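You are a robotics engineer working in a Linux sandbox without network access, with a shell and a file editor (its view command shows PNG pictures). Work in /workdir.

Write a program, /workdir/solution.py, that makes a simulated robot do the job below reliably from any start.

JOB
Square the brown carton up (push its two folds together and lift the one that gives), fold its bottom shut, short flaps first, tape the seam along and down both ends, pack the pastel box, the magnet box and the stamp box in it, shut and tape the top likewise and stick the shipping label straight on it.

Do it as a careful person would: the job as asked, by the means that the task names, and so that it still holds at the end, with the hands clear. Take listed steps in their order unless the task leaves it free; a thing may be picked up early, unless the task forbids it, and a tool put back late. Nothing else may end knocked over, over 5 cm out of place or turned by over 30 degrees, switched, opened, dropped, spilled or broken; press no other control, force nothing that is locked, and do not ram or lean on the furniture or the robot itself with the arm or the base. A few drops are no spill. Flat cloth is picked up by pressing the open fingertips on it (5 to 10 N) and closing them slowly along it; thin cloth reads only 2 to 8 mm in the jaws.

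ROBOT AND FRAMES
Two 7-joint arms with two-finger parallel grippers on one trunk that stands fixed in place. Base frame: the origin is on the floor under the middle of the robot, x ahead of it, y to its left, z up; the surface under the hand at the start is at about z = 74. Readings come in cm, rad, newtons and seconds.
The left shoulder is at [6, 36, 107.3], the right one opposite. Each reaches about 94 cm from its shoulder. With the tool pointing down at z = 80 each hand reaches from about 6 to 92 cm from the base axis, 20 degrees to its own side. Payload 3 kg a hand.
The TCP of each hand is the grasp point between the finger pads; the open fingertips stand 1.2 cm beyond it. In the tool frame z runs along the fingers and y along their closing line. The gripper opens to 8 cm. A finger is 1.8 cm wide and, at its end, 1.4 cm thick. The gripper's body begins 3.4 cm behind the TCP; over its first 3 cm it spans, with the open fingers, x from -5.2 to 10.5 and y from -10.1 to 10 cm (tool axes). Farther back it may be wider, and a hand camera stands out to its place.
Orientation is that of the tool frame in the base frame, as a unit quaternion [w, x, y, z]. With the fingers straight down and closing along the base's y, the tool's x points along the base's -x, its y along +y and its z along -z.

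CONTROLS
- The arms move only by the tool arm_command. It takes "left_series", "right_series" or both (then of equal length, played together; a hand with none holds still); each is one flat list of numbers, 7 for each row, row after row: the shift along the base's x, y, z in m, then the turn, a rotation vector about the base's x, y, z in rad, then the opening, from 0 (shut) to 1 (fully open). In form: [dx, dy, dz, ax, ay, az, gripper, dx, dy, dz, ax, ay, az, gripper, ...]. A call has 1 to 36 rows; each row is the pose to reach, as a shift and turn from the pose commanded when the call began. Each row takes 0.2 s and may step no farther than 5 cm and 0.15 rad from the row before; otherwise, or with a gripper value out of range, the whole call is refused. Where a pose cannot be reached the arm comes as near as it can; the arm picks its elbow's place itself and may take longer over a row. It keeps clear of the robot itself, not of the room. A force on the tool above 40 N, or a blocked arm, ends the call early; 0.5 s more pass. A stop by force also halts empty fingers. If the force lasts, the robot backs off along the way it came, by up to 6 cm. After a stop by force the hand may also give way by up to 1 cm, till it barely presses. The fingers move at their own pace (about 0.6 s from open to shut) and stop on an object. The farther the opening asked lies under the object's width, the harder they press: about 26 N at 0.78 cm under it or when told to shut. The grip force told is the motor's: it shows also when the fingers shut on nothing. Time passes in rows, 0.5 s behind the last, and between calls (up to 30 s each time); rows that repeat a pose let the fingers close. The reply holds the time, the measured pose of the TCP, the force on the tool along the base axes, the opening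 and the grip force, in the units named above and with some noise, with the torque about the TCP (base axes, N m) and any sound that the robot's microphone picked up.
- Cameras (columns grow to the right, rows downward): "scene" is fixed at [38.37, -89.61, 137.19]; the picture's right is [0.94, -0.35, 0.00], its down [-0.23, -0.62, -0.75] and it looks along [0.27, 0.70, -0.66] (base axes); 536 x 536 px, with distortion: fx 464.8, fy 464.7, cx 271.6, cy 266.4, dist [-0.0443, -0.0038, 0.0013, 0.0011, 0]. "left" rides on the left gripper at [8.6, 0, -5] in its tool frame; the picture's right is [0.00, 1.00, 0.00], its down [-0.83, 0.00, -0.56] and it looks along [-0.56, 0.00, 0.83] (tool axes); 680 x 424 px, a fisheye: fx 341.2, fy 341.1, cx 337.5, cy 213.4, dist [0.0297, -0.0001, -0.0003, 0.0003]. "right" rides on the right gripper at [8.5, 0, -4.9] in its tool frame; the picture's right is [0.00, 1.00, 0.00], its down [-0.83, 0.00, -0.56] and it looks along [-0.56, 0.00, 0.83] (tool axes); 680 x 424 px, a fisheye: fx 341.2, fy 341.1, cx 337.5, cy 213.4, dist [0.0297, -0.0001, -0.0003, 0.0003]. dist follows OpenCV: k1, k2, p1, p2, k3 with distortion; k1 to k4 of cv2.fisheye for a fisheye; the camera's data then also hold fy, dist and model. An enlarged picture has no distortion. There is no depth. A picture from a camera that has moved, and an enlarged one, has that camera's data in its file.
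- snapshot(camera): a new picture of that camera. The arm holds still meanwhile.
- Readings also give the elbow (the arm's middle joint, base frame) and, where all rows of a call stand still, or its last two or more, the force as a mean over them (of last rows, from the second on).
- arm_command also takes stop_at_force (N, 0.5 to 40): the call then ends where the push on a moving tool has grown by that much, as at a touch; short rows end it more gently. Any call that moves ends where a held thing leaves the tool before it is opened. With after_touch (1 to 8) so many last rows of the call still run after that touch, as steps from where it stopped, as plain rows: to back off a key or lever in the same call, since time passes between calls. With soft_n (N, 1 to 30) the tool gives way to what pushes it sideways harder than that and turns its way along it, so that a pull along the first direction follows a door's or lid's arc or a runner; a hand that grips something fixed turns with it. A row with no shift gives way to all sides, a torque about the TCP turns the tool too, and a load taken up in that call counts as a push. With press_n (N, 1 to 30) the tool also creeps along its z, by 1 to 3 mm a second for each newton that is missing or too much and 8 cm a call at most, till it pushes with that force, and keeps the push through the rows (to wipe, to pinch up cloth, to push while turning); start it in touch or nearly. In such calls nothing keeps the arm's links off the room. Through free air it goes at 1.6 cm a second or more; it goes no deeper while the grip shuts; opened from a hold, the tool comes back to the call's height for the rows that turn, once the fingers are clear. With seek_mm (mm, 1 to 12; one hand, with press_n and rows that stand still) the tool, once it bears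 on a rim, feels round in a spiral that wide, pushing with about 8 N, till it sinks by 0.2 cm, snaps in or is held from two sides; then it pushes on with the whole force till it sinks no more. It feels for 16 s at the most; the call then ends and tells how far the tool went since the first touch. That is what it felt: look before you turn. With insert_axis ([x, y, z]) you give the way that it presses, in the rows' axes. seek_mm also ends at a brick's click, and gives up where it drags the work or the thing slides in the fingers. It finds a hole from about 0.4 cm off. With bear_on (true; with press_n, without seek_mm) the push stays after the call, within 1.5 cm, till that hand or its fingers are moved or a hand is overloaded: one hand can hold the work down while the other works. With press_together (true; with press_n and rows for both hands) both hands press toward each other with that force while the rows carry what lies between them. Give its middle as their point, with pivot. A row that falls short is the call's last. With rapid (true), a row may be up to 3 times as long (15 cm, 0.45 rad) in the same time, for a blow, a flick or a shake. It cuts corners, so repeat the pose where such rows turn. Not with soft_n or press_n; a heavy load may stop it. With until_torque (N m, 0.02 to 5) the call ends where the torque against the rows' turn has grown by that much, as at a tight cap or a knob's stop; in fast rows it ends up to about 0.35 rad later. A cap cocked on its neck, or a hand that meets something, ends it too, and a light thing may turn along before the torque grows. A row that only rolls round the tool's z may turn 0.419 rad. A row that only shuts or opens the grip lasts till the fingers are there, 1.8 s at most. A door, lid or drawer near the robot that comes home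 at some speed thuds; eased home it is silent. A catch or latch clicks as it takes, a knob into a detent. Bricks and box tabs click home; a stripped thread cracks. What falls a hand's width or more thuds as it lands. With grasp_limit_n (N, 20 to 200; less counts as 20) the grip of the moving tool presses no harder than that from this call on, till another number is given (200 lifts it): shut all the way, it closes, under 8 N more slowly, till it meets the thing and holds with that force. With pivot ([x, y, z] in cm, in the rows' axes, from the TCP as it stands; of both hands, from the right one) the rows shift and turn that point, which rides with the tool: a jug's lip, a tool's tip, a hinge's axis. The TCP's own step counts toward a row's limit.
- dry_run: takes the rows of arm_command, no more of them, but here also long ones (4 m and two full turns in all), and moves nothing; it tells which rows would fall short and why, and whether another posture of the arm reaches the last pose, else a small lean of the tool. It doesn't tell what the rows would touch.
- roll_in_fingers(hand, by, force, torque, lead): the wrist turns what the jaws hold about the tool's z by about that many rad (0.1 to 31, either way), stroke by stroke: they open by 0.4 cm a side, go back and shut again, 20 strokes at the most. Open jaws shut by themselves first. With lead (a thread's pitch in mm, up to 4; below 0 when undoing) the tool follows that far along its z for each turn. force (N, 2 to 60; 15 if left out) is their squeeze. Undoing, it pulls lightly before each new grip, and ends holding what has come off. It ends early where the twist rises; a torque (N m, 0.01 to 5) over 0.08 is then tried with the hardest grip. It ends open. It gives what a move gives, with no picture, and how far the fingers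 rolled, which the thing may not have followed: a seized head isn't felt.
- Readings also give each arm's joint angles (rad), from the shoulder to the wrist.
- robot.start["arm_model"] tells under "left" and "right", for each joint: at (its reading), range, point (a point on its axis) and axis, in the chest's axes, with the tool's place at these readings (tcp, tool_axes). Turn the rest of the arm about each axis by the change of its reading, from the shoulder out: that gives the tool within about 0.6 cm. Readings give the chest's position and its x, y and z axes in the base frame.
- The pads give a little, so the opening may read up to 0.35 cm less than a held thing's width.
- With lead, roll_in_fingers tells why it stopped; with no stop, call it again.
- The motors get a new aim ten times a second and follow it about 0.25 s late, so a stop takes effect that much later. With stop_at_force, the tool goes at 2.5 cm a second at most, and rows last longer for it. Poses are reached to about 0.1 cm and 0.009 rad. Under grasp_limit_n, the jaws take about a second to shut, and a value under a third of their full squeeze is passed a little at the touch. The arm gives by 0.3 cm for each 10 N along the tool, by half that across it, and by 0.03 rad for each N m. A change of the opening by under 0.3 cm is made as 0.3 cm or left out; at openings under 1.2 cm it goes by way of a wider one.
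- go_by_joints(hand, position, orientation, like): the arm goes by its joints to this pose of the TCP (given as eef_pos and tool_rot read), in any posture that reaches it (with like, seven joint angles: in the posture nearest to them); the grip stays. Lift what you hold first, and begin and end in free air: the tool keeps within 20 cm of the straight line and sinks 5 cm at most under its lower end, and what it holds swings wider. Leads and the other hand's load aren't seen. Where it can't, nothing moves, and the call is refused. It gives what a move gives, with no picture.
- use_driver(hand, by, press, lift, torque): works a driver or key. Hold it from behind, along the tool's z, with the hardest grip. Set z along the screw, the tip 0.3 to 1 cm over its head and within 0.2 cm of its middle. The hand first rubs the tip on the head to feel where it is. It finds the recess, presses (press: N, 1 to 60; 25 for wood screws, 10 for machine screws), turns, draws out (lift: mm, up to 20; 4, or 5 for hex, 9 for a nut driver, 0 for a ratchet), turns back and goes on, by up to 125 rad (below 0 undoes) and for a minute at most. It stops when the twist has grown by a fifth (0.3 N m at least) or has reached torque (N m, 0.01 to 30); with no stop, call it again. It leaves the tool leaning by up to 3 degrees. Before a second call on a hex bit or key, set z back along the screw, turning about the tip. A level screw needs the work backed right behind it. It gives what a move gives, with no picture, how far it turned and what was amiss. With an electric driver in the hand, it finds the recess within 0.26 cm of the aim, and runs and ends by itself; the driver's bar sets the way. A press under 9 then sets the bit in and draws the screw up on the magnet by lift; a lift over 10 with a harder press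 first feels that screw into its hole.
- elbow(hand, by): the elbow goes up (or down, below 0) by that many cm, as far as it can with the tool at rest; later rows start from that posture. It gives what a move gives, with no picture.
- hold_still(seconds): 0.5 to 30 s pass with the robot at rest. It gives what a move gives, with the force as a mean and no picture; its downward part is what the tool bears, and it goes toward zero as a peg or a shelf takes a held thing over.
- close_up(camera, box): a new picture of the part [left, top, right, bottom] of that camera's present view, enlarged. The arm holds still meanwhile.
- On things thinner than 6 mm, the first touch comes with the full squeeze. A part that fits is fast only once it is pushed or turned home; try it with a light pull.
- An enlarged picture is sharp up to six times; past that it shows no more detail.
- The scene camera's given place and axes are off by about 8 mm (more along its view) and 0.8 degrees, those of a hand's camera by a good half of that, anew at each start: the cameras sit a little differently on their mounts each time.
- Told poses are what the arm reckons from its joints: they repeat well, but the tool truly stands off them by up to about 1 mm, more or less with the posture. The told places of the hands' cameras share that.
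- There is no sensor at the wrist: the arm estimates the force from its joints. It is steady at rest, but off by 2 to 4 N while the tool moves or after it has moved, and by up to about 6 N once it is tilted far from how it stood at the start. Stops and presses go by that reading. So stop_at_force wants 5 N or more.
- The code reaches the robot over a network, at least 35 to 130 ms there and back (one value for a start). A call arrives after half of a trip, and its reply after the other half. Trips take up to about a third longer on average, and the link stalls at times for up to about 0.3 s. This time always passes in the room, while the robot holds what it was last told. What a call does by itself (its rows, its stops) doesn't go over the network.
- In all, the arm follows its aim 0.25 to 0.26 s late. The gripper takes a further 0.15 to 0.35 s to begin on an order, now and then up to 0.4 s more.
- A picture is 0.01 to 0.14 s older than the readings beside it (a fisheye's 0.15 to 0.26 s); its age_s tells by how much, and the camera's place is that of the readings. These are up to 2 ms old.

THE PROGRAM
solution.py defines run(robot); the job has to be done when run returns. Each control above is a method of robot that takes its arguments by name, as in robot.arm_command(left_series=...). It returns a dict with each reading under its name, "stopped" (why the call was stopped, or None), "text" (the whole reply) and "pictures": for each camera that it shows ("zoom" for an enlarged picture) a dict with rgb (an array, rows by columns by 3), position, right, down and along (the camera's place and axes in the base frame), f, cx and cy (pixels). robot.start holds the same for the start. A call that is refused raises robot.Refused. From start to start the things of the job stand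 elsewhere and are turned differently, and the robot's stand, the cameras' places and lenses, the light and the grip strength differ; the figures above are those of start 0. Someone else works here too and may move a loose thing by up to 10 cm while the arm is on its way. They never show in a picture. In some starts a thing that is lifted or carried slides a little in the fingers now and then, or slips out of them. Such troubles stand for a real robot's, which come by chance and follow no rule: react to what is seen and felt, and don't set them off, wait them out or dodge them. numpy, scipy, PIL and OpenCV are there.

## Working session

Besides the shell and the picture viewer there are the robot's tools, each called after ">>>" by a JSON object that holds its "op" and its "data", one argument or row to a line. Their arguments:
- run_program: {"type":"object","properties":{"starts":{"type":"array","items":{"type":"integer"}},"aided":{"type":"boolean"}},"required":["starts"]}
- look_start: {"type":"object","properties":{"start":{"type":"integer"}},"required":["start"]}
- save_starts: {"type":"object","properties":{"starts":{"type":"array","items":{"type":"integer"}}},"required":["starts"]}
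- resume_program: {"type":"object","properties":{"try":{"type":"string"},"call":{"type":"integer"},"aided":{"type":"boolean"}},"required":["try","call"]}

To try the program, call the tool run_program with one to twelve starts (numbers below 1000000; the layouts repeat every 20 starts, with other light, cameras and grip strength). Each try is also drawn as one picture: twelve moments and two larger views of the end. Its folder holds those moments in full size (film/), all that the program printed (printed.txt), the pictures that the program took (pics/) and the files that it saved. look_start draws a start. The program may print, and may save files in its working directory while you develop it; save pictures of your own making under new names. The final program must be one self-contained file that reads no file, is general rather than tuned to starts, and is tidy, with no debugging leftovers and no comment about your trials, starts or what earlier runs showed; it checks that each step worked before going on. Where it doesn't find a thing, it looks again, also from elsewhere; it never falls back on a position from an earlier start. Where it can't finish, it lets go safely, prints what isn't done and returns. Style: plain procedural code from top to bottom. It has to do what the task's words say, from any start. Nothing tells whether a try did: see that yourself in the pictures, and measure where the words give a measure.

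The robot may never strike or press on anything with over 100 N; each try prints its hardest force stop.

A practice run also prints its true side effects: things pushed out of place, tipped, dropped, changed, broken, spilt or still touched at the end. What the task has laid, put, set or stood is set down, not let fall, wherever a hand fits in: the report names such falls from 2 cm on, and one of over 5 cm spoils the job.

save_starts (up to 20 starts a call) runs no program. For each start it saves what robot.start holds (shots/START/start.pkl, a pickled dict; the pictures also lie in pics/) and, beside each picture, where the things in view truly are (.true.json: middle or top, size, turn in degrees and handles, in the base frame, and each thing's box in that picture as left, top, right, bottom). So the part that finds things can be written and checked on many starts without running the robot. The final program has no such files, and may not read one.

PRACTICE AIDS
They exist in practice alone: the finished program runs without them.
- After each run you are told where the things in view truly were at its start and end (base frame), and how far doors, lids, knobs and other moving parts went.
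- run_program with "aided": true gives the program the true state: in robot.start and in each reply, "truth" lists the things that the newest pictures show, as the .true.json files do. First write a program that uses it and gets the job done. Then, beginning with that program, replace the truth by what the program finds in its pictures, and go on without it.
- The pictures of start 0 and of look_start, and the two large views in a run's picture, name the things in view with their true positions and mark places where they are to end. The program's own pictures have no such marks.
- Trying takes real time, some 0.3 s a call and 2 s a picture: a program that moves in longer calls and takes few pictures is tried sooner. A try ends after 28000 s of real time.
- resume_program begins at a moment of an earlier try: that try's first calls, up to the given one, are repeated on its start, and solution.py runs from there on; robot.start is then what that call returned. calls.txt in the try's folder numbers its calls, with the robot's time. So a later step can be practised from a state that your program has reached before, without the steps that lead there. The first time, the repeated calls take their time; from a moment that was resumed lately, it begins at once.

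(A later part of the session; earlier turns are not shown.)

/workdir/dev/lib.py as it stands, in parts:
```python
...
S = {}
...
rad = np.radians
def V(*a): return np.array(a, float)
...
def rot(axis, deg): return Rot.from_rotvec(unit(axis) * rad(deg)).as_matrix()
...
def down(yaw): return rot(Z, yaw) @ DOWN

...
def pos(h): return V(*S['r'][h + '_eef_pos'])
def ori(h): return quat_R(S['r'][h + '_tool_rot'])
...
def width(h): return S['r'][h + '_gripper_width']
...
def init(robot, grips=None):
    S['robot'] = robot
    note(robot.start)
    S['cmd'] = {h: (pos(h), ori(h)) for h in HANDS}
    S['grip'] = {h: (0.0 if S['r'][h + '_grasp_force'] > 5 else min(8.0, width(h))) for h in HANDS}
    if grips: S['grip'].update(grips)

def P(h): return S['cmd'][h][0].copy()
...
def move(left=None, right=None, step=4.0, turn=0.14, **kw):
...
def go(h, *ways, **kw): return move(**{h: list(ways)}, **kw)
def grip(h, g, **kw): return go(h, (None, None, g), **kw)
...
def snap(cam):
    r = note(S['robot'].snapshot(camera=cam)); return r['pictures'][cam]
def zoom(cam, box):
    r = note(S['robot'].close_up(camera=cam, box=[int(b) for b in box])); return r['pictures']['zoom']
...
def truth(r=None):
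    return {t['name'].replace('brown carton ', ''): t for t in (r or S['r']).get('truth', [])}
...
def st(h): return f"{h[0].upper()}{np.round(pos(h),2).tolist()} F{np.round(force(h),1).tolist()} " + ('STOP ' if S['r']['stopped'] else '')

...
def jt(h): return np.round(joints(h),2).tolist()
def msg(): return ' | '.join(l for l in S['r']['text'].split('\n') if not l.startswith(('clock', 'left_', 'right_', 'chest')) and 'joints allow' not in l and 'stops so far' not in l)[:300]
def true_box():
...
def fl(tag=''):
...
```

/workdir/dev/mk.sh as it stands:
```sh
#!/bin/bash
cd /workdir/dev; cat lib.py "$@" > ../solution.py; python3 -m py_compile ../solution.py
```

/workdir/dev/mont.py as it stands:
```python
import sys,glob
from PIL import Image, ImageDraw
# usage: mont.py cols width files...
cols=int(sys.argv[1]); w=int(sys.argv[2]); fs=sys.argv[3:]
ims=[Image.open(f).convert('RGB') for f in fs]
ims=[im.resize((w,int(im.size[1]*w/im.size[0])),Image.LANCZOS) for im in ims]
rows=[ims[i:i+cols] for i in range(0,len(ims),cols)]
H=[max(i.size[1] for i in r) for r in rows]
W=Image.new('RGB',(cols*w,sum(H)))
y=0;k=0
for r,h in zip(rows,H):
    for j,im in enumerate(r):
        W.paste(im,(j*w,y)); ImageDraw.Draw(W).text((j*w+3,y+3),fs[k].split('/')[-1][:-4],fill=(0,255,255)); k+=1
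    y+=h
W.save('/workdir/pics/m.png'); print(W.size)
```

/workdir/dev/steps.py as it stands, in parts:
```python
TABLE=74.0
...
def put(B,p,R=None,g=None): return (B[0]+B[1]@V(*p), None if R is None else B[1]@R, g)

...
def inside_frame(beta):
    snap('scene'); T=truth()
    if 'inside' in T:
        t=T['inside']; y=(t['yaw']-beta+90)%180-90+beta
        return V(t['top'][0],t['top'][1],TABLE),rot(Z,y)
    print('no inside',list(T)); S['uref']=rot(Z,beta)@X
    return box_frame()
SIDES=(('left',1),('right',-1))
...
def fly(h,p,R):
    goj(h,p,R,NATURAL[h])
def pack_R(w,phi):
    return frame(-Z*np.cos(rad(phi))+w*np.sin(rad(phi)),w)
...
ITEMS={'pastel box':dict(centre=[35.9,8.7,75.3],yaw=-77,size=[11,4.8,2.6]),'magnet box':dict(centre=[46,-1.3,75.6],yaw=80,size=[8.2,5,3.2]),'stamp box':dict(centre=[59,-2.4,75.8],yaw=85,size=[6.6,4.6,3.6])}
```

>>> {"op": "resume_program", "data": {
  "try": "033_start12",
  "call": 158,
  "aided": true
}}

```text
start 12: the program ran to its end; ended at 355 s after 40 calls; force stops 2, the hardest at 40 N; side effects: parcel magnets was dropped, not set down; magnet box was let fall 7 cm into its place; picture: runs/034_start12/film.png
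truly, at the start (base frame, cm): brown carton middle [45.3, -21.1, 74.2], turned -91.0 degrees; pastel box middle [35.9, 8.7, 75.3], turned -77.0 degrees; brown carton inside top [40.8, -21.0, 81.8], turned -91.0 degrees; magnet box middle [46.0, -1.3, 75.6], turned 80.0 degrees; stamp box middle [59.0, -2.4, 75.8], turned 85.0 degrees; shipping label middle [51.2, 12.8, 81.5], turned -90.0 degrees; brown carton back top flap middle [53.8, -36.3, 75.1], turned to 0.0 degrees (shut 90.0, open 0.0); brown carton back wall middle [44.9, -36.1, 75.1], turned to 178.0 degrees (shut 90.0, open 0.0); carton leaflet middle [76.6, -24.3, 87.3], turned -90.0 degrees; brown carton right wall middle [44.9, -39.6, 74.4], turned to 2.0 degrees (shut 90.0, open 0.0); brown carton front top flap middle [54.1, -21.3, 74.2], turned to 0.0 degrees (shut 90.0, open 0.0); brown carton left top flap middle [53.8, -17.8, 74.8], turned to 0.0 degrees (shut 90.0, open 0.0); label feeder middle [53.8, 12.8, 77.7], turned -90.0 degrees; brown carton left wall middle [45.3, -17.6, 74.8], turned to 2.0 degrees (shut 90.0, open 0.0); brown carton back bottom flap middle [36.1, -35.9, 75.1], turned to 0.0 degrees (shut 90.0, open 0.0); brown carton right bottom flap middle [36.4, -39.4, 74.4], turned to -0.0 degrees (shut 90.0, open 0.0)
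truly, at the end (base frame, cm): brown carton middle [59.4, -33.5, 79.2], turned -129.0 degrees; pastel box middle [35.9, 8.7, 75.3], turned -77.0 degrees; brown carton inside top [53.5, -28.7, 74.8], turned -129.0 degrees; magnet box middle [56.7, -24.5, 78.8], turned 52.0 degrees; stamp box middle [51.7, 0.6, 75.8], turned 86.0 degrees; shipping label middle [51.2, 12.8, 81.5], turned -90.0 degrees; brown carton back top flap middle [45.4, -22.3, 87.1], turned to -42.6 degrees (shut 90.0, open 0.0); brown carton left top flap middle [60.5, -20.1, 87.7], turned to 0.2 degrees (shut 90.0, open 0.0); brown carton front top flap middle [61.4, -35.2, 87.1], turned to -41.8 degrees (shut 90.0, open 0.0); brown carton right top flap middle [46.3, -37.3, 87.7], turned to 1.0 degrees (shut 90.0, open 0.0); brown carton back wall middle [47.4, -23.9, 79.2], turned to 91.0 degrees (shut 90.0, open 0.0); brown carton left wall middle [60.5, -20.1, 79.2], turned to 89.0 degrees (shut 90.0, open 0.0); brown carton left bottom flap middle [58.1, -23.1, 74.6], turned to 89.8 degrees (shut 90.0, open 0.0); brown carton back bottom flap middle [50.3, -26.4, 74.2], turned to 90.0 degrees (shut 90.0, open 0.0); brown carton right wall middle [46.3, -37.4, 79.2], turned to 89.0 degrees (shut 90.0, open 0.0); brown carton front bottom flap middle [56.4, -31.1, 74.2], turned to 90.2 degrees (shut 90.0, open 0.0)
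truly, parts that move: brown carton back top flap turns from 90 (shut) to 0 (open) degrees: 0 at the start, -87.3 to 3.6 on the way, -42.6 at the end; brown carton back wall turns from 90 (shut) to 0 (open) degrees: 178 at the start, 91 to 178 on the way, 91 at the end; brown carton right wall turns from 90 (shut) to 0 (open) degrees: 2 at the start, 2 to 89 on the way, 89 at the end; brown carton front top flap turns from 90 (shut) to 0 (open) degrees: 0 at the start, -87.2 to 3.2 on the way, -41.8 at the end; brown carton left top flap turns from 90 (shut) to 0 (open) degrees: 0 at the start, -0.1 to 0.4 on the way, 0.2 at the end; brown carton left wall turns from 90 (shut) to 0 (open) degrees: 2 at the start, 2 to 89 on the way, 89 at the end; brown carton back bottom flap turns from 90 (shut) to 0 (open) degrees: 0 at the start, 0 to 90.2 on the way, 90 at the end; brown carton right bottom flap turns from 90 (shut) to 0 (open) degrees: -0 at the start, -0 to 89.9 on the way, 89.9 at the end
pastel box L[35.54, 10.24, 78.79] F[-1.0, -2.1, 0.7] STOP  stopped in row 9 (left hand): the force on the tool passed its limit at 40 N (the readings are from after the stop); the commanded pose is now the measured one
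0.0 L[35.49, 10.08, 100.31] F[-1.2, -2.1, -0.6]  [0.89, -0.13, -0.06, 2.37, -0.24, 1.33, -0.4] 
L[53.89, -23.6, 99.02] F[0.3, 0.1, -3.3]  [0.73, 0.57, 0.21, 1.61, -0.53, 0.58, -2.39] 
L[53.85, -23.68, 84.68] F[0.5, -0.2, 1.1]  c[52.2, -22.6, -0.0] y61 th89 b:?,90,90,90 t:0,1,-43,-43 
L[53.94, -23.69, 78.2] F[1.2, -2.4, -0.6] STOP [ 0.09 -0.15  1.55]the left forearm leant on something, up to 15 N | stopped in c[52.9, -23.8, 0.0] y58 th89 b:90,90,90,90 t:0,?,-43,-54 
{'name': 'pastel box', 'centre': [35.9, 8.7, 75.3], 'size': [11.0, 4.8, 2.6], 'yaw': -77.0, 'tilt': 0, 'foot_top_z': [74.0, 76.6]}
 c[52.7, -23.6, -0.0] y58 th89 b:90,90,90,90 t:0,1,-42,-43 
magnet box L[46.07, -0.66, 76.87] F[-0.1, -0.2, 1.5]  
4.98 L[46.11, -0.54, 100.91] F[0.0, -0.6, -2.6]  [0.76, 0.17, 0.07, 2.0, -0.3, 1.21, -0.78] 
L[53.18, -23.16, 99.01] F[0.6, 0.6, -2.1]  [0.64, 0.6, 0.34, 1.56, -0.48, 0.74, -2.45] 
L[53.26, -23.25, 88.58] F[1.6, -1.0, 11.3]  c[53.6, -28.6, 0.0] y52 th89 b:90,?,90,90 t:0,1,-42,-43 
L[53.15, -23.21, 88.61] F[0.9, -2.4, 0.2] STOP [-0.01 -0.07  8.76]stopped in row 2 (left hand): the force on the tool changed  c[53.2, -28.6, 0.0] y51 th89 b:90,?,90,90 t:0,1,-42,-43 
{'name': 'magnet box', 'centre': [56.7, -24.5, 78.8], 'size': [8.2, 5.0, 3.2], 'yaw': 52.0, 'tilt': 90, 'foot_top_z': [74.7, 82.9]}
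 c[53.4, -28.7, 0.0] y51 th89 b:90,?,90,90 t:-0,1,-42,-43 
stamp box L[59.02, -2.41, 78.83] F[1.4, -1.5, 0.2] STOP  stopped in row 9 (left hand): the force on the tool passed its limit at 40 N (the readings are from after the stop); the commanded pose is now the measured one
0.0 L[59.07, -2.4, 101.42] F[-0.5, -0.4, -1.7]  [0.63, 0.46, 0.07, 1.55, -0.26, 1.29, -0.87] 
L[52.66, -22.84, 99.07] F[0.5, -0.2, 1.8]  [0.58, 0.63, 0.43, 1.49, -0.46, 0.87, -2.48] 
L[52.61, -22.81, 91.56] F[-0.3, -1.3, 0.3]  c[53.4, -28.7, 0.0] y51 th89 b:90,?,90,90 t:-0,1,-42,-43 
L[52.63, -22.83, 88.4] F[1.1, 0.1, 0.0] STOP [ 0.08 -0.03  4.95]stopped in row 5 (left hand): the force on the tool changed  c[53.4, -28.7, 0.0] y51 th89 b:90,?,90,90 t:0,1,-42,-43 
{'name': 'stamp box', 'centre': [51.7, 0.6, 75.8], 'size': [6.6, 4.6, 3.6], 'yaw': 86.0, 'tilt': 0, 'foot_top_z': [74.0, 77.6]}
 c[53.4, -28.7, 0.0] y51 th89 b:90,?,90,90 t:0,1,-42,-43 
[ 53.5 -28.7  74. ]
```

View /workdir/runs/034_start12/film.png

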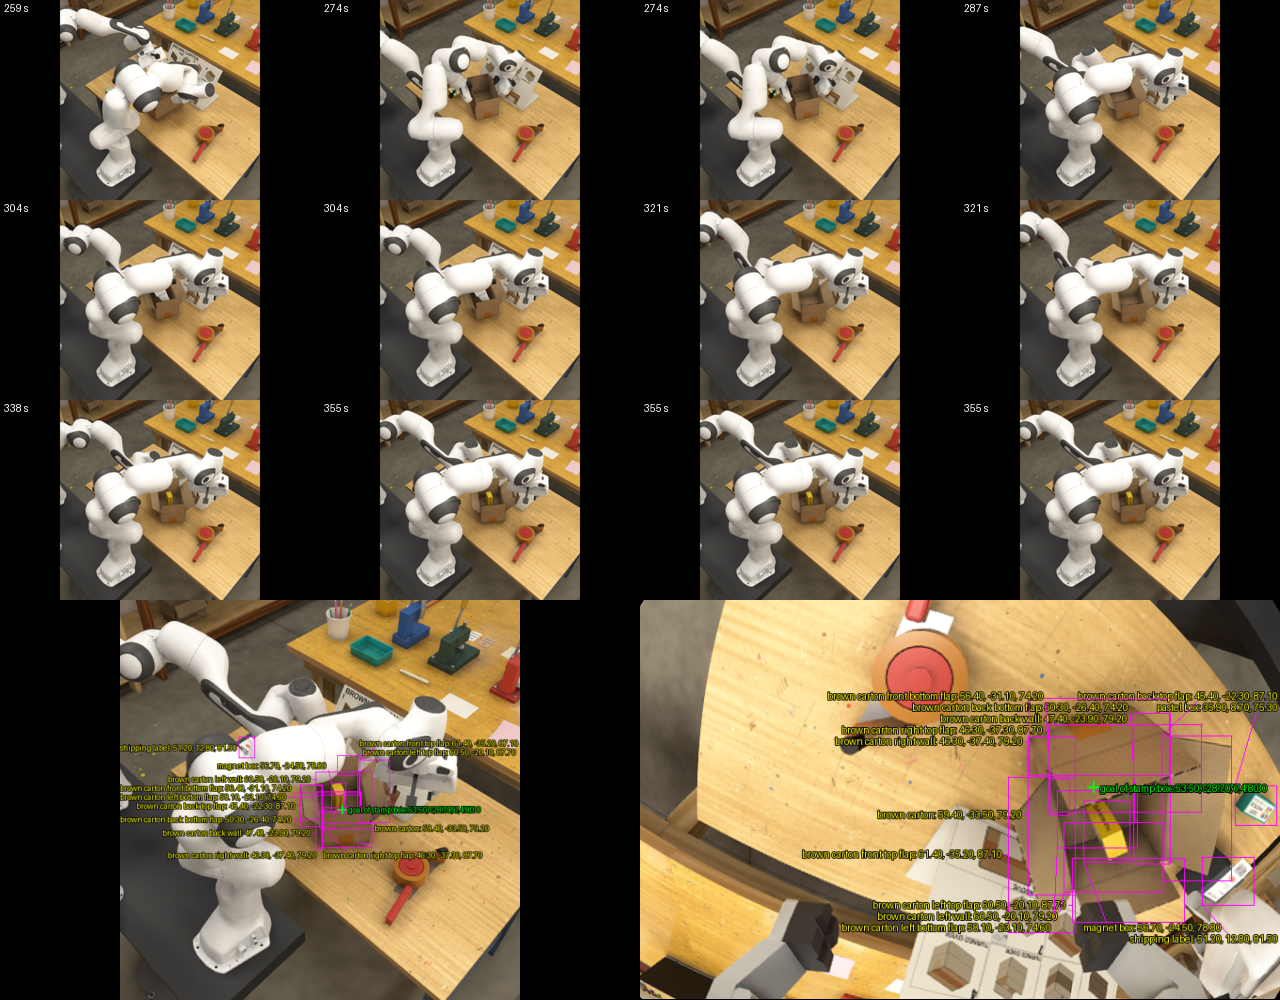

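```bash
cd /workdir; ls runs/034_start12/pics | grep png | tr '\n' ' '; ls runs/034_start12/film; sed -n 159,175p runs/034_start12/calls.txt
```

```text
210_scene.png 217_left.png 222_left.png 224_left.png 232_left.png 236_left.png 238_left.png 246_left.png 250_left.png 252_left.png 253_scene.png 00_259s.png
01_274s.png
02_274s.png
03_287s.png
04_304s.png
05_304s.png
06_321s.png
07_321s.png
08_338s.png
09_355s.png
10_355s.png
11_355s.png
159 289.4 s go_by_joints
160 291.9 s arm_command
161 295.3 s arm_command
162 296.1 s arm_command
163 297.9 s arm_command
164 302.1 s arm_command
165 302.2 s snapshot
166 304.4 s arm_command
167 308.2 s arm_command
168 309.6 s arm_command
169 309.7 s snapshot
170 312.1 s arm_command
171 312.3 s snapshot
172 315.3 s go_by_joints
173 317.7 s arm_command
174 319.5 s arm_command
175 320.8 s arm_command
```

```bash
cd /workdir/dev; cat > e26.py <<'E'
def run(robot):
    init(robot,{'left':8,'right':8}); print(st('left'),jt('left'))
    t=ITEMS['pastel box']; c=V(*t['centre']); w=rot(Z,103)@X
    for phi,off in ((27,1.5),(20,1.5),(27,0),(27,3)):
        R=pack_R(w,phi); g=c+w*off; g[2]=TABLE+2.3
        go('left',(g+Z*5,R,7),step=2.5); print(st('left'),width('left'))
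        go('left',(g-Z*0.6,),step=1,stop_at_force=8); print(phi,off,st('left'),S['r']['left_wrist_torque'],msg()[:100]); 
        if phi==27 and off==1.5: snap('left'); zoom('scene',[130,200,260,330])
    go('left',(g+Z*8,))
E
./mk.sh steps.py e26.py
```

```text
(no output)
```

>>> {"op": "resume_program", "data": {
  "try": "034_start12",
  "call": 159,
  "aided": true
}}

```text
start 12: the program ran to its end; ended at 304 s after 11 calls; force stops 0; side effects: none; picture: runs/035_start12/film.png
truly, at the start (base frame, cm): brown carton middle [45.3, -21.1, 74.2], turned -91.0 degrees; pastel box middle [35.9, 8.7, 75.3], turned -77.0 degrees; brown carton inside top [40.8, -21.0, 81.8], turned -91.0 degrees; magnet box middle [46.0, -1.3, 75.6], turned 80.0 degrees; stamp box middle [59.0, -2.4, 75.8], turned 85.0 degrees; shipping label middle [51.2, 12.8, 81.5], turned -90.0 degrees; brown carton back top flap middle [53.8, -36.3, 75.1], turned to 0.0 degrees (shut 90.0, open 0.0); brown carton back wall middle [44.9, -36.1, 75.1], turned to 178.0 degrees (shut 90.0, open 0.0); carton leaflet middle [76.6, -24.3, 87.3], turned -90.0 degrees; brown carton right wall middle [44.9, -39.6, 74.4], turned to 2.0 degrees (shut 90.0, open 0.0); brown carton front top flap middle [54.1, -21.3, 74.2], turned to 0.0 degrees (shut 90.0, open 0.0); brown carton left top flap middle [53.8, -17.8, 74.8], turned to 0.0 degrees (shut 90.0, open 0.0); label feeder middle [53.8, 12.8, 77.7], turned -90.0 degrees; brown carton left wall middle [45.3, -17.6, 74.8], turned to 2.0 degrees (shut 90.0, open 0.0); brown carton back bottom flap middle [36.1, -35.9, 75.1], turned to 0.0 degrees (shut 90.0, open 0.0); brown carton right bottom flap middle [36.4,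 -39.4, 74.4], turned to -0.0 degrees (shut 90.0, open 0.0)
truly, at the end (base frame, cm): brown carton middle [59.0, -26.3, 79.2], turned -120.0 degrees; pastel box middle [35.9, 8.7, 75.3], turned -77.0 degrees; magnet box middle [46.0, -1.3, 75.6], turned 80.0 degrees; shipping label middle [51.2, 12.8, 81.5], turned -90.0 degrees; label feeder middle [53.8, 12.8, 77.7], turned -90.0 degrees; brown carton back top flap middle [43.3, -17.6, 87.1], turned to -42.9 degrees (shut 90.0, open 0.0); brown carton right top flap middle [46.7, -32.3, 87.7], turned to 1.1 degrees (shut 90.0, open 0.0); brown carton back wall middle [45.5, -18.9, 79.2], turned to 91.0 degrees (shut 90.0, open 0.0); red tape gun middle [48.1, -60.5, 76.9], turned 11.0 degrees; brown carton left top flap middle [57.8, -12.9, 87.7], turned to 0.0 degrees (shut 90.0, open 0.0); brown carton left wall middle [57.8, -12.9, 79.2], turned to 89.0 degrees (shut 90.0, open 0.0); brown carton left bottom flap middle [56.0, -16.3, 74.6], turned to 89.9 degrees (shut 90.0, open 0.0); brown carton back bottom flap middle [48.8, -20.8, 74.2], turned to 90.1 degrees (shut 90.0, open 0.0); brown carton front top flap middle [61.2, -27.6, 87.1], turned to -42.7 degrees (shut 90.0, open 0.0); brown carton right wall middle [46.7, -32.3, 79.2], turned to 89.0 degrees (shut 90.0, open 0.0); brown carton front bottom flap middle [55.7, -24.4, 74.2], turned to 90.2 degrees (shut 90.0, open 0.0)
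truly, parts that move: brown carton back top flap turns from 90 (shut) to 0 (open) degrees: 0 at the start, -42.9 to 0 on the way, -42.9 at the end; brown carton back wall turns from 90 (shut) to 0 (open) degrees: 178 at the start, 91 to 178 on the way, 91 at the end; brown carton right wall turns from 90 (shut) to 0 (open) degrees: 2 at the start, 2 to 89 on the way, 89 at the end; brown carton front top flap turns from 90 (shut) to 0 (open) degrees: 0 at the start, -42.7 to 0 on the way, -42.7 at the end; brown carton left top flap turns from 90 (shut) to 0 (open) degrees: 0 at the start, 0 to 0 on the way, 0 at the end; brown carton left wall turns from 90 (shut) to 0 (open) degrees: 2 at the start, 2 to 89 on the way, 89 at the end; brown carton back bottom flap turns from 90 (shut) to 0 (open) degrees: 0 at the start, 0 to 90.1 on the way, 90.1 at the end; brown carton right bottom flap turns from 90 (shut) to 0 (open) degrees: -0 at the start, -0 to 89.9 on the way, 89.9 at the end
L[35.53, 10.16, 98.35] F[-2.1, -1.8, -0.8]  [0.95, -0.11, -0.13, 2.4, -0.25, 1.27, -0.39]
L[35.58, 10.15, 81.19] F[-0.9, -1.2, 1.6]  6.98
27 1.5 L[35.53, 10.15, 78.88] F[-1.2, -1.7, 0.7] STOP  [0.36, -0.3, -0.09] stopped in row 4 (left hand): the force on the tool changed by as much as was asked; the commanded p
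L[35.57, 10.15, 81.37] F[0.6, -0.5, -2.1]  6.98
20 1.5 L[35.61, 10.1, 78.4] F[0.2, -0.8, 0.1] STOP  [0.18, -0.04, -0.11] stopped in row 4 (left hand): the force on the tool changed by as much as was asked; the commanded p
L[35.93, 8.8, 81.31] F[-1.0, -1.9, -1.1]  6.98
27 0 L[35.93, 8.71, 78.51] F[0.0, -1.9, 0.5] STOP  [0.27, -0.18, -0.09] stopped in row 4 (left hand): the force on the tool changed by as much as was asked; the commanded p
L[35.15, 11.66, 81.24] F[-0.4, -3.0, -0.3]  6.98
27 3 L[35.23, 11.63, 78.48] F[-1.0, -1.8, -0.2] STOP  [0.33, -0.24, -0.01] stopped in row 4 (left hand): the force on the tool changed by as much as was asked; the commanded p
```

```bash
cd /workdir; ls runs/035_start12/pics/*.png; python3 dev/mont.py 2 640 $(ls runs/035_start12/pics/*.png | tail -2)
```

```text
runs/035_start12/pics/215_left.png
runs/035_start12/pics/216_zoom.png
(1280, 640)
```

View /workdir/pics/m.png

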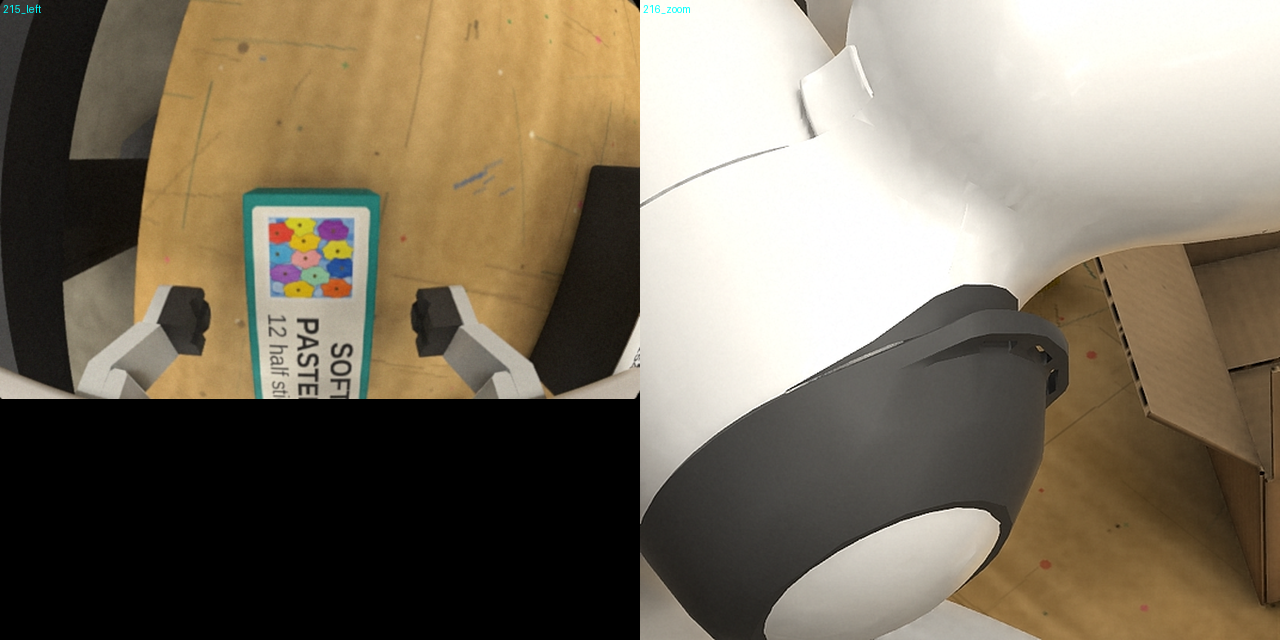

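```bash
cd /workdir; sed -n 143,152p runs/033_start12/calls.txt | tr '\n' ';'; cd dev; cat >> steps.py <<'E'
def flap_tip(B,s,half,rim,a,r,tilt,side,gap=0):
    """finger against a flap that leans a degrees inward; side 1: from outside, -1: from inside"""
    R=rot(X,-s*tilt)@down(-s*90)
    n=side*V(0,s*np.cos(rad(a)),np.sin(rad(a)))
    q=V(0,s*half,rim)+r*V(0,-s*np.sin(rad(a)),np.cos(rad(a)))+n*(0.18+gap+0.92*abs(R[:,0]@n))
    return put(B,q-R[:,2]*1.2,R,8)
def splay2(B,half,rim,amax,tilt,hold=0):
    W={}
    for h,s in SIDES:
        def tip(a,r,t,gap=0): return flap_tip(B,s,half,rim,-a,r,t,-1,gap)
        W[h]=[tip(0,13,tilt,2.5),tip(0,5.9,tilt,2.0)]+[tip(a,5.7,tilt*max(0,1-a/90),max(0,tilt-a)*0.03) for a in np.linspace(0,amax,9)]+[tip(amax/2,6,5,3),tip(0,13,tilt)]
    for a,b in ((0,2),(2,7),(7,11),(11,13)):
        move(**{h:W[h][a:b] for h in W},step=1.5 if a else 4); fl(f'{b} '+st('left')+st('right')+msg())
        if b==11 and hold: S['robot'].hold_still(seconds=hold)
def pack2(B,name,floor,phi,voff,drop,yaw=0):
    t=ITEMS[name]; c=V(*t['centre']); L,Wd,H=t['size']
    az=np.degrees(np.arctan2(c[1]-36,c[0]-6))
    a=az+180+((t['yaw']+yaw-az+195)%180-195)
    w=rot(Z,a)@X; R=pack_R(w,phi); g=c+w*t.get('off',0); g[2]=TABLE+H+0.15
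    fly('left',g+Z*22,R); snap('left'); t2=truth().get(name); print(t2 and t2['centre'])
    if t2: g[:2]+=(V(*t2['centre'])-c)[:2]
    go('left',(g+Z*5,R,min(8,Wd+2.2)),(g,),step=2.5); print(name,st('left'),msg())
    grip('left',0); go('left',(g+Z*3,),step=1); go('left',(g+Z*24,)); print(width('left'),st('left'),msg())
    w=-B[1][:,1]; R=pack_R(w,phi); p=B[0]+w*voff+Z*(floor+H+0.15+drop)
    go('left',(V(*p[:2],TABLE+25),R)); snap('left')
    go('left',(p+Z*4,),step=2); fl(st('left')+msg())
    go('left',(p,),step=1,stop_at_force=8); snap('left'); fl(st('left')+str(np.round(pos('left')-p,2))+msg()[:60]); print(truth().get(name,{}).get('foot_top_z'))
    grip('left',Wd+1.2); go('left',(V(*p[:2],TABLE+25),),step=2.5); snap('left'); t=truth().get(name); print(t and (t['centre'],t['yaw'],t['tilt'])); fl()
    c,u,v=true_box(); return V(c[0],c[1],TABLE),B[1]
E
cat > e27.py <<'E'
def run(robot):
    init(robot,{'left':8,'right':8})
    B=(V(52.2,-22.6,74),rot(Z,60.5)); S['uref']=B[1][:,0]; snap('scene')
    splay2(B,7.67,10.4,128,25,2)
    B2=(B[0],rot(Z,-90)@B[1])
    splay2(B2,11.17,9.9,38,8)
    go('right',(V(45,-55,108),down(30)))
    B=inside_frame(60); print(B[0])
    ITEMS['pastel box']['off']=-3.0
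    B=pack2(B,'pastel box',0.35,15,0.3-0,0.8,yaw=0) if 0 else B
    ITEMS['pastel box']['off']=0
    B=pack2(B,'magnet box',0.35-0.6,15,0.3,0.8)
    B=pack2(B,'stamp box',3.55-0.6,15,0,0)
E
./mk.sh steps.py e27.py
```

```text
143 259.1 s snapshot;144 263.3 s go_by_joints;145 268.8 s go_by_joints;146 271.1 s arm_command;147 272.5 s arm_command;148 275.1 s arm_command;149 277.3 s arm_command;150 277.4 s snapshot;151 279.0 s arm_command;152 280.6 s arm_command;
```

```bash
cd /workdir/dev; cat > e27.py <<'E'
def run(robot):
    init(robot,{'left':8,'right':8})
    B=(V(52.2,-22.6,74),rot(Z,60.5)); S['uref']=B[1][:,0]; snap('scene')
    splay2(B,7.67,10.4,128,25,2)
    B2=(B[0],rot(Z,-90)@B[1])
    splay2(B2,11.17,9.9,38,8)
    go('right',(V(45,-55,108),down(30)))
    B=inside_frame(60); print(B[0])
    R=down(13); g=V(35.9,8.7,77.8)
    fly('left',g+Z*20,R); go('left',(g+Z*1.5,R,2.5)); go('left',(g-Z*0.15,),step=0.5); print(st('left'))
    go('left',(g+V(-3,-1,-0.15),),step=1); snap('left'); print(st('left')); go('left',(P('left')+Z*15,)); snap('left'); print(truth().get('pastel box'))
    ITEMS['pastel box'].update(truth()['pastel box'])
    B=pack2(B,'pastel box',0.35,15,0.3,0.5)
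    B=pack2(B,'magnet box',2.95,15,0.3,0)
    B=pack2(B,'stamp box',6.15,15,0,0)
E
./mk.sh steps.py e27.py
```

```text
(no output)
```

>>> {"op": "resume_program", "data": {
  "try": "033_start12",
  "call": 150,
  "aided": true
}}

```text
start 12: the program ran to its end; ended at 379 s after 61 calls; force stops 1, the hardest at 40 N; side effects: none; picture: runs/036_start12/film.png
truly, at the start (base frame, cm): brown carton middle [45.3, -21.1, 74.2], turned -91.0 degrees; pastel box middle [35.9, 8.7, 75.3], turned -77.0 degrees; brown carton inside top [40.8, -21.0, 81.8], turned -91.0 degrees; magnet box middle [46.0, -1.3, 75.6], turned 80.0 degrees; stamp box middle [59.0, -2.4, 75.8], turned 85.0 degrees; shipping label middle [51.2, 12.8, 81.5], turned -90.0 degrees; brown carton back top flap middle [53.8, -36.3, 75.1], turned to 0.0 degrees (shut 90.0, open 0.0); brown carton back wall middle [44.9, -36.1, 75.1], turned to 178.0 degrees (shut 90.0, open 0.0); carton leaflet middle [76.6, -24.3, 87.3], turned -90.0 degrees; brown carton right wall middle [44.9, -39.6, 74.4], turned to 2.0 degrees (shut 90.0, open 0.0); brown carton front top flap middle [54.1, -21.3, 74.2], turned to 0.0 degrees (shut 90.0, open 0.0); brown carton left top flap middle [53.8, -17.8, 74.8], turned to 0.0 degrees (shut 90.0, open 0.0); label feeder middle [53.8, 12.8, 77.7], turned -90.0 degrees; brown carton left wall middle [45.3, -17.6, 74.8], turned to 2.0 degrees (shut 90.0, open 0.0); brown carton back bottom flap middle [36.1, -35.9, 75.1], turned to 0.0 degrees (shut 90.0, open 0.0); brown carton right bottom flap middle [36.4, -39.4, 74.4], turned to -0.0 degrees (shut 90.0, open 0.0)
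truly, at the end (base frame, cm): brown carton middle [59.1, -27.7, 79.2], turned -123.0 degrees; pastel box middle [52.9, -23.6, 75.7], turned 147.0 degrees; magnet box middle [52.4, -22.8, 78.6], turned -30.0 degrees; stamp box middle [58.6, -1.8, 75.8], turned 86.0 degrees; shipping label middle [51.2, 12.8, 81.5], turned -90.0 degrees; brown carton left top flap middle [59.0, -13.6, 87.7], turned to -9.7 degrees (shut 90.0, open 0.0); brown carton right top flap middle [46.0, -33.8, 87.6], turned to -14.6 degrees (shut 90.0, open 0.0); brown carton front top flap middle [62.1, -29.6, 85.7], turned to -69.2 degrees (shut 90.0, open 0.0); brown carton back top flap middle [42.9, -17.5, 85.3], turned to -74.3 degrees (shut 90.0, open 0.0); brown carton back wall middle [46.0, -19.5, 79.2], turned to 91.0 degrees (shut 90.0, open 0.0); brown carton right wall middle [46.5, -33.0, 79.2], turned to 89.0 degrees (shut 90.0, open 0.0); brown carton left wall middle [58.6, -14.2, 79.2], turned to 89.0 degrees (shut 90.0, open 0.0); brown carton front bottom flap middle [55.9, -25.6, 74.2], turned to 90.1 degrees (shut 90.0, open 0.0); brown carton back bottom flap middle [49.2, -21.6, 74.2], turned to 90.0 degrees (shut 90.0, open 0.0); brown carton right bottom flap middle [48.5, -29.7, 74.6], turned to 89.8 degrees (shut 90.0, open 0.0); brown carton left bottom flap middle [56.6, -17.4, 74.6], turned to 89.8 degrees (shut 90.0, open 0.0)
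truly, parts that move: brown carton back top flap turns from 90 (shut) to 0 (open) degrees: 0 at the start, -128.8 to 3.6 on the way, -74.3 at the end; brown carton back wall turns from 90 (shut) to 0 (open) degrees: 178 at the start, 91 to 178 on the way, 91 at the end; brown carton right wall turns from 90 (shut) to 0 (open) degrees: 2 at the start, 2 to 89 on the way, 89 at the end; brown carton front top flap turns from 90 (shut) to 0 (open) degrees: 0 at the start, -124 to 3.2 on the way, -69.2 at the end; brown carton left top flap turns from 90 (shut) to 0 (open) degrees: 0 at the start, -35.2 to 0 on the way, -9.7 at the end; brown carton left wall turns from 90 (shut) to 0 (open) degrees: 2 at the start, 2 to 89 on the way, 89 at the end; brown carton back bottom flap turns from 90 (shut) to 0 (open) degrees: 0 at the start, 0 to 90.2 on the way, 90 at the end; brown carton right bottom flap turns from 90 (shut) to 0 (open) degrees: -0 at the start, -0 to 89.9 on the way, 89.8 at the end
 L[41.2, -16.45, 82.97] F[-2.0, 0.2, 5.1] R[63.36, -28.86, 82.9] F[2.2, -0.3, 6.1]  c[52.2, -22.6, 0.0] y61 th89 b:90,90,90,90 t:?,?,-124,-124 
13 L[45.93, -19.15, 98.47] F[-0.4, -0.3, -1.7] R[58.46, -26.16, 98.49] F[-0.2, -0.5, -1.3]  c[52.2, -22.6, -0.0] y61 th89 b:?,?,90,90 t:0,1,-70,-70 
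2 L[56.29, -15.57, 91.09] F[-0.8, -1.3, -1.3] R[48.2, -29.77, 90.89] F[-1.7, 1.4, 0.2]  c[52.1, -22.6, -0.0] y61 th89 b:90,90,?,90 t:0,1,-70,-70 
7 L[58.18, -12.24, 90.93] F[-3.1, -6.1, 0.2] R[46.29, -33.04, 90.83] F[2.1, 5.2, 1.2]  c[52.2, -22.7, -0.0] y60 th89 b:90,90,?,90 t:-17,-17,-70,-70 
11 L[59.06, -10.63, 90.35] F[-1.6, -5.1, 2.8] R[45.36, -34.72, 90.25] F[2.3, 3.9, 2.1]  c[52.2, -22.7, -0.0] y60 th89 b:90,90,?,90 t:-35,-36,-70,-70 
13 L[57.29, -13.77, 98.06] F[0.1, -0.7, -1.4] R[47.18, -31.56, 98.04] F[-0.4, 0.1, -1.0]  c[52.2, -22.6, 0.0] y60 th89 b:90,90,90,? t:-14,-15,-70,-70 
[ 52.3 -22.5  74. ]
L[35.89, 8.66, 77.82] F[-1.7, 0.4, 7.3] 
L[33.06, 7.7, 77.81] F[2.7, 0.7, 5.8] 
{'name': 'pastel box', 'centre': [33.0, 7.7, 75.3], 'size': [11.0, 4.8, 2.6], 'yaw': -77.0, 'tilt': 0, 'foot_top_z': [74.0, 76.6]}
[33.0, 7.7, 75.3]
pastel box L[32.98, 7.72, 76.72] F[-1.7, -2.0, 1.0]  
4.78 L[32.98, 7.77, 100.7] F[-0.6, -1.9, -2.1]  
L[52.55, -22.67, 81.57] F[0.9, -1.1, -0.4]  c[52.2, -22.6, 0.0] y60 th89 b:90,90,90,90 t:-14,-15,-70,-70 
L[52.56, -22.66, 77.6] F[0.5, -1.1, -0.5] [ 0.   -0.01  0.  ]taken c[52.2, -22.6, 0.0] y60 th89 b:90,90,90,90 t:-14,-15,-70,-70 
[74.8, 77.5]
([52.6, -22.6, 75.7], 150.0, 0)
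 c[52.2, -22.6, 0.0] y60 th89 b:90,90,90,90 t:-14,-15,-70,-70 
[46.0, -1.3, 75.6]
magnet box L[46.06, -1.3, 77.42] F[0.8, 0.9, 5.1]  
4.98 L[45.98, -1.24, 101.33] F[0.5, -1.2, -2.9]  
L[52.48, -22.82, 84.27] F[0.6, -1.3, -1.4]  c[52.6, -23.6, -0.0] y58 th89 b:90,90,90,90 t:-10,?,-69,-74 
L[52.41, -22.84, 80.41] F[2.6, -1.0, 1.9] [-0.05 -0.04  0.11]taken c[52.6, -23.6, -0.0] y58 th89 b:90,90,90,90 t:-10,-15,-69,-74 
[76.9, 80.2]
([52.4, -22.8, 78.6], -30.0, 0)
 c[52.6, -23.6, 0.0] y58 th89 b:90,?,90,90 t:-10,-15,-69,-74 
[59.0, -2.4, 75.8]
stamp box L[59.26, -2.43, 78.87] F[-1.6, 3.7, 21.8]  
0.0 L[58.97, -2.4, 101.62] F[0.1, -1.4, -0.8]  
L[52.59, -23.71, 87.83] F[0.4, -1.0, 1.4]  c[52.5, -23.6, -0.0] y58 th89 b:?,90,90,90 t:-10,-15,-69,-74 
L[52.52, -23.68, 83.79] F[-1.1, -0.1, 2.0] [-0.04 -0.07 -0.11]taken c[52.6, -23.6, 0.0] y58 th89 b:90,90,90,90 t:-10,-15,-69,-74 
None
([58.6, -1.8, 75.8], 86.0, 0)
 c[52.5, -23.6, 0.0] y58 th89 b:?,90,90,90 t:-10,-15,-69,-74
```

```bash
cd /workdir; ls runs/036_start12/pics/*.png | xargs -n1 basename | tr '\n' ' '; f=($(ls runs/036_start12/pics/*left.png)); n=${#f[@]}; python3 dev/mont.py 2 640 ${f[$((n-4))]} ${f[$((n-5))]} ${f[$((n-10))]} ${f[$((n-11))]}
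```

```text
202_scene.png 203_scene.png 215_scene.png 220_left.png 222_left.png 224_left.png 231_left.png 234_left.png 237_left.png 240_left.png 246_left.png 249_left.png 253_left.png 255_left.png 261_left.png 265_left.png 268_left.png (1280, 798)
```

View /workdir/pics/m.png

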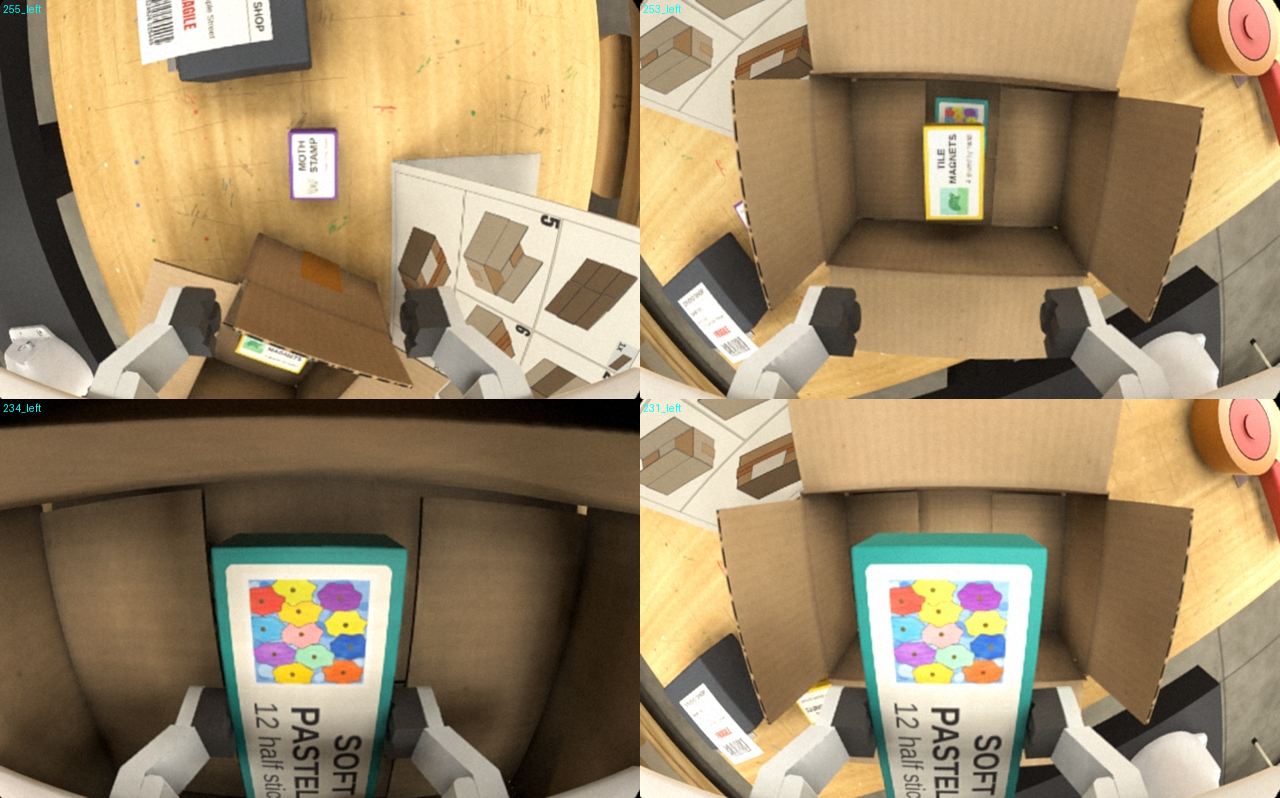

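```bash
cd /workdir; tail -18 runs/036_start12/calls.txt | tr '\n' ';'; cd dev; cat >> steps.py <<'E'
def short2(B,rim,a0,hold):
    W={}; o=max(0,7.5*np.sin(rad(-a0)))
    for h,s in SIDES:
        R=rot(Y,s*10)@down(-90)
        out=R[:,1]*np.sign(R[0,1])*s
        def corner(d,z,k): return put(B,V(s*(11.15-d),2.0 if rim>15 else 0,rim-0.4+z)+out*k-R[:,2]*1.2,R,8)
        W[h]=[corner(-2.2-o,12,5.4),corner(-2.2-o,5.5,5.4),corner(-0.2,5.5,5.4),corner(1.7,5.2,5.4),corner(3.4,4.2,5.4),corner(4.3,2.4,5.4),
           corner(3.0,0.2,4),corner(2.7,-1.6,4),corner(2.0,-2.8,4),corner(1.0,-3.3,4),corner(2.6,-2.2,4),corner(3.0,3,4),corner(1,10,4)]
    for a,b in ((0,1),(1,6),(6,10),(10,13)):
        move(**{h:W[h][a:b] for h in W},step=1.5 if a else 4); fl(f'{b} '+st('left')+st('right')+msg())
        if b==10: S['robot'].hold_still(seconds=hold)
def long2(B,rim,a0,hold):
    W={}
    for h,s in SIDES:
        def edge(a,gap):
            t=float(np.interp(a,(-70,-10),(0,30))); R=rot(X,-s*t)@down(-s*90)
            q=V(0,s*7.67,rim)+7.5*V(0,-s*np.sin(rad(a)),np.cos(rad(a)))
            return put(B,q+R[:,0]*(1.1+gap)+R[:,2]*0.6,R,8)
        def tip(a,r,gap=0): return flap_tip(B,s,7.67,rim,a,r,30,1,gap)
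        e=edge(a0,1.8)
        W[h]=[(e[0]+Z*10,e[1],8),e]+[edge(a,0) for a in np.linspace(a0,-15,5)]+[tip(a,5.7-a/100) for a in (0,15,30,45,60,75,90)]+[tip(45,5,3),tip(0,13,4)]
    for a,b in ((0,1),(1,4),(4,8),(8,14),(14,16)):
        move(**{h:W[h][a:b] for h in W},step=1.5 if a else 4); fl(f'{b} '+st('left')+st('right')+msg())
        if b==14: S['robot'].hold_still(seconds=hold)
E
cat > e28.py <<'E'
def run(robot):
    init(robot,{'left':6.2,'right':8})
    B=(V(52.6,-23.6,74),rot(Z,57.5)); S['uref']=B[1][:,0]; snap('scene')
    R=rot(Y,-40)@down(180)
    fly('right',V(64,-42,100),R); grip('right',0)
    for x in (67.5,69,70.5,72,74):
        go('right',(V(x,-42,TABLE+3+(x-66)*2.8),)); go('right',(V(x,-42,TABLE+2),),step=1,stop_at_force=6); print(x,st('right'),np.round(pos('right')+ori('right')[:,2]*1.2,1))
        go('right',(P('right')+V(-1,0,8),))
    fly('right',V(45,-55,108),down(30))
    R=down(85); g=V(59,-2.4,78.8)
    R=down(-90)@rot(Z,90)
    fly('left',g+Z*20,R); go('left',(g+Z*1.5,R,1.5)); go('left',(g-Z*0.15,),step=0.5); print(st('left'))
    go('left',(g+V(-5,1.5,-0.15),),step=1); go('left',(P('left')+Z*20,)); snap('left'); print(truth().get('stamp box'))
    ITEMS['stamp box'].update(truth()['stamp box'])
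    B=pack2(B,'stamp box',6.15,5,0,0)
    short2(B,10.3,-15,5)
    long2(B,10.3,-75,3)
    snap('scene'); fl()
E
./mk.sh steps.py e28.py
```

```text
194 350.9 s snapshot;195 352.2 s arm_command;196 354.4 s arm_command;197 354.5 s snapshot;198 358.3 s go_by_joints;199 358.4 s snapshot;200 360.8 s arm_command;201 363.6 s arm_command;202 365.8 s arm_command;203 367.6 s arm_command;204 371.2 s arm_command;205 371.3 s snapshot;206 373.2 s arm_command;207 375.5 s arm_command;208 375.6 s snapshot;209 377.1 s arm_command;210 379.1 s arm_command;211 379.2 s snapshot;
```

```bash
cd /workdir/dev; sed -i 's/    R=down(-90)@rot(Z,90)/    R=down(-68)/' e28.py; ./mk.sh steps.py e28.py
```

```text
(no output)
```

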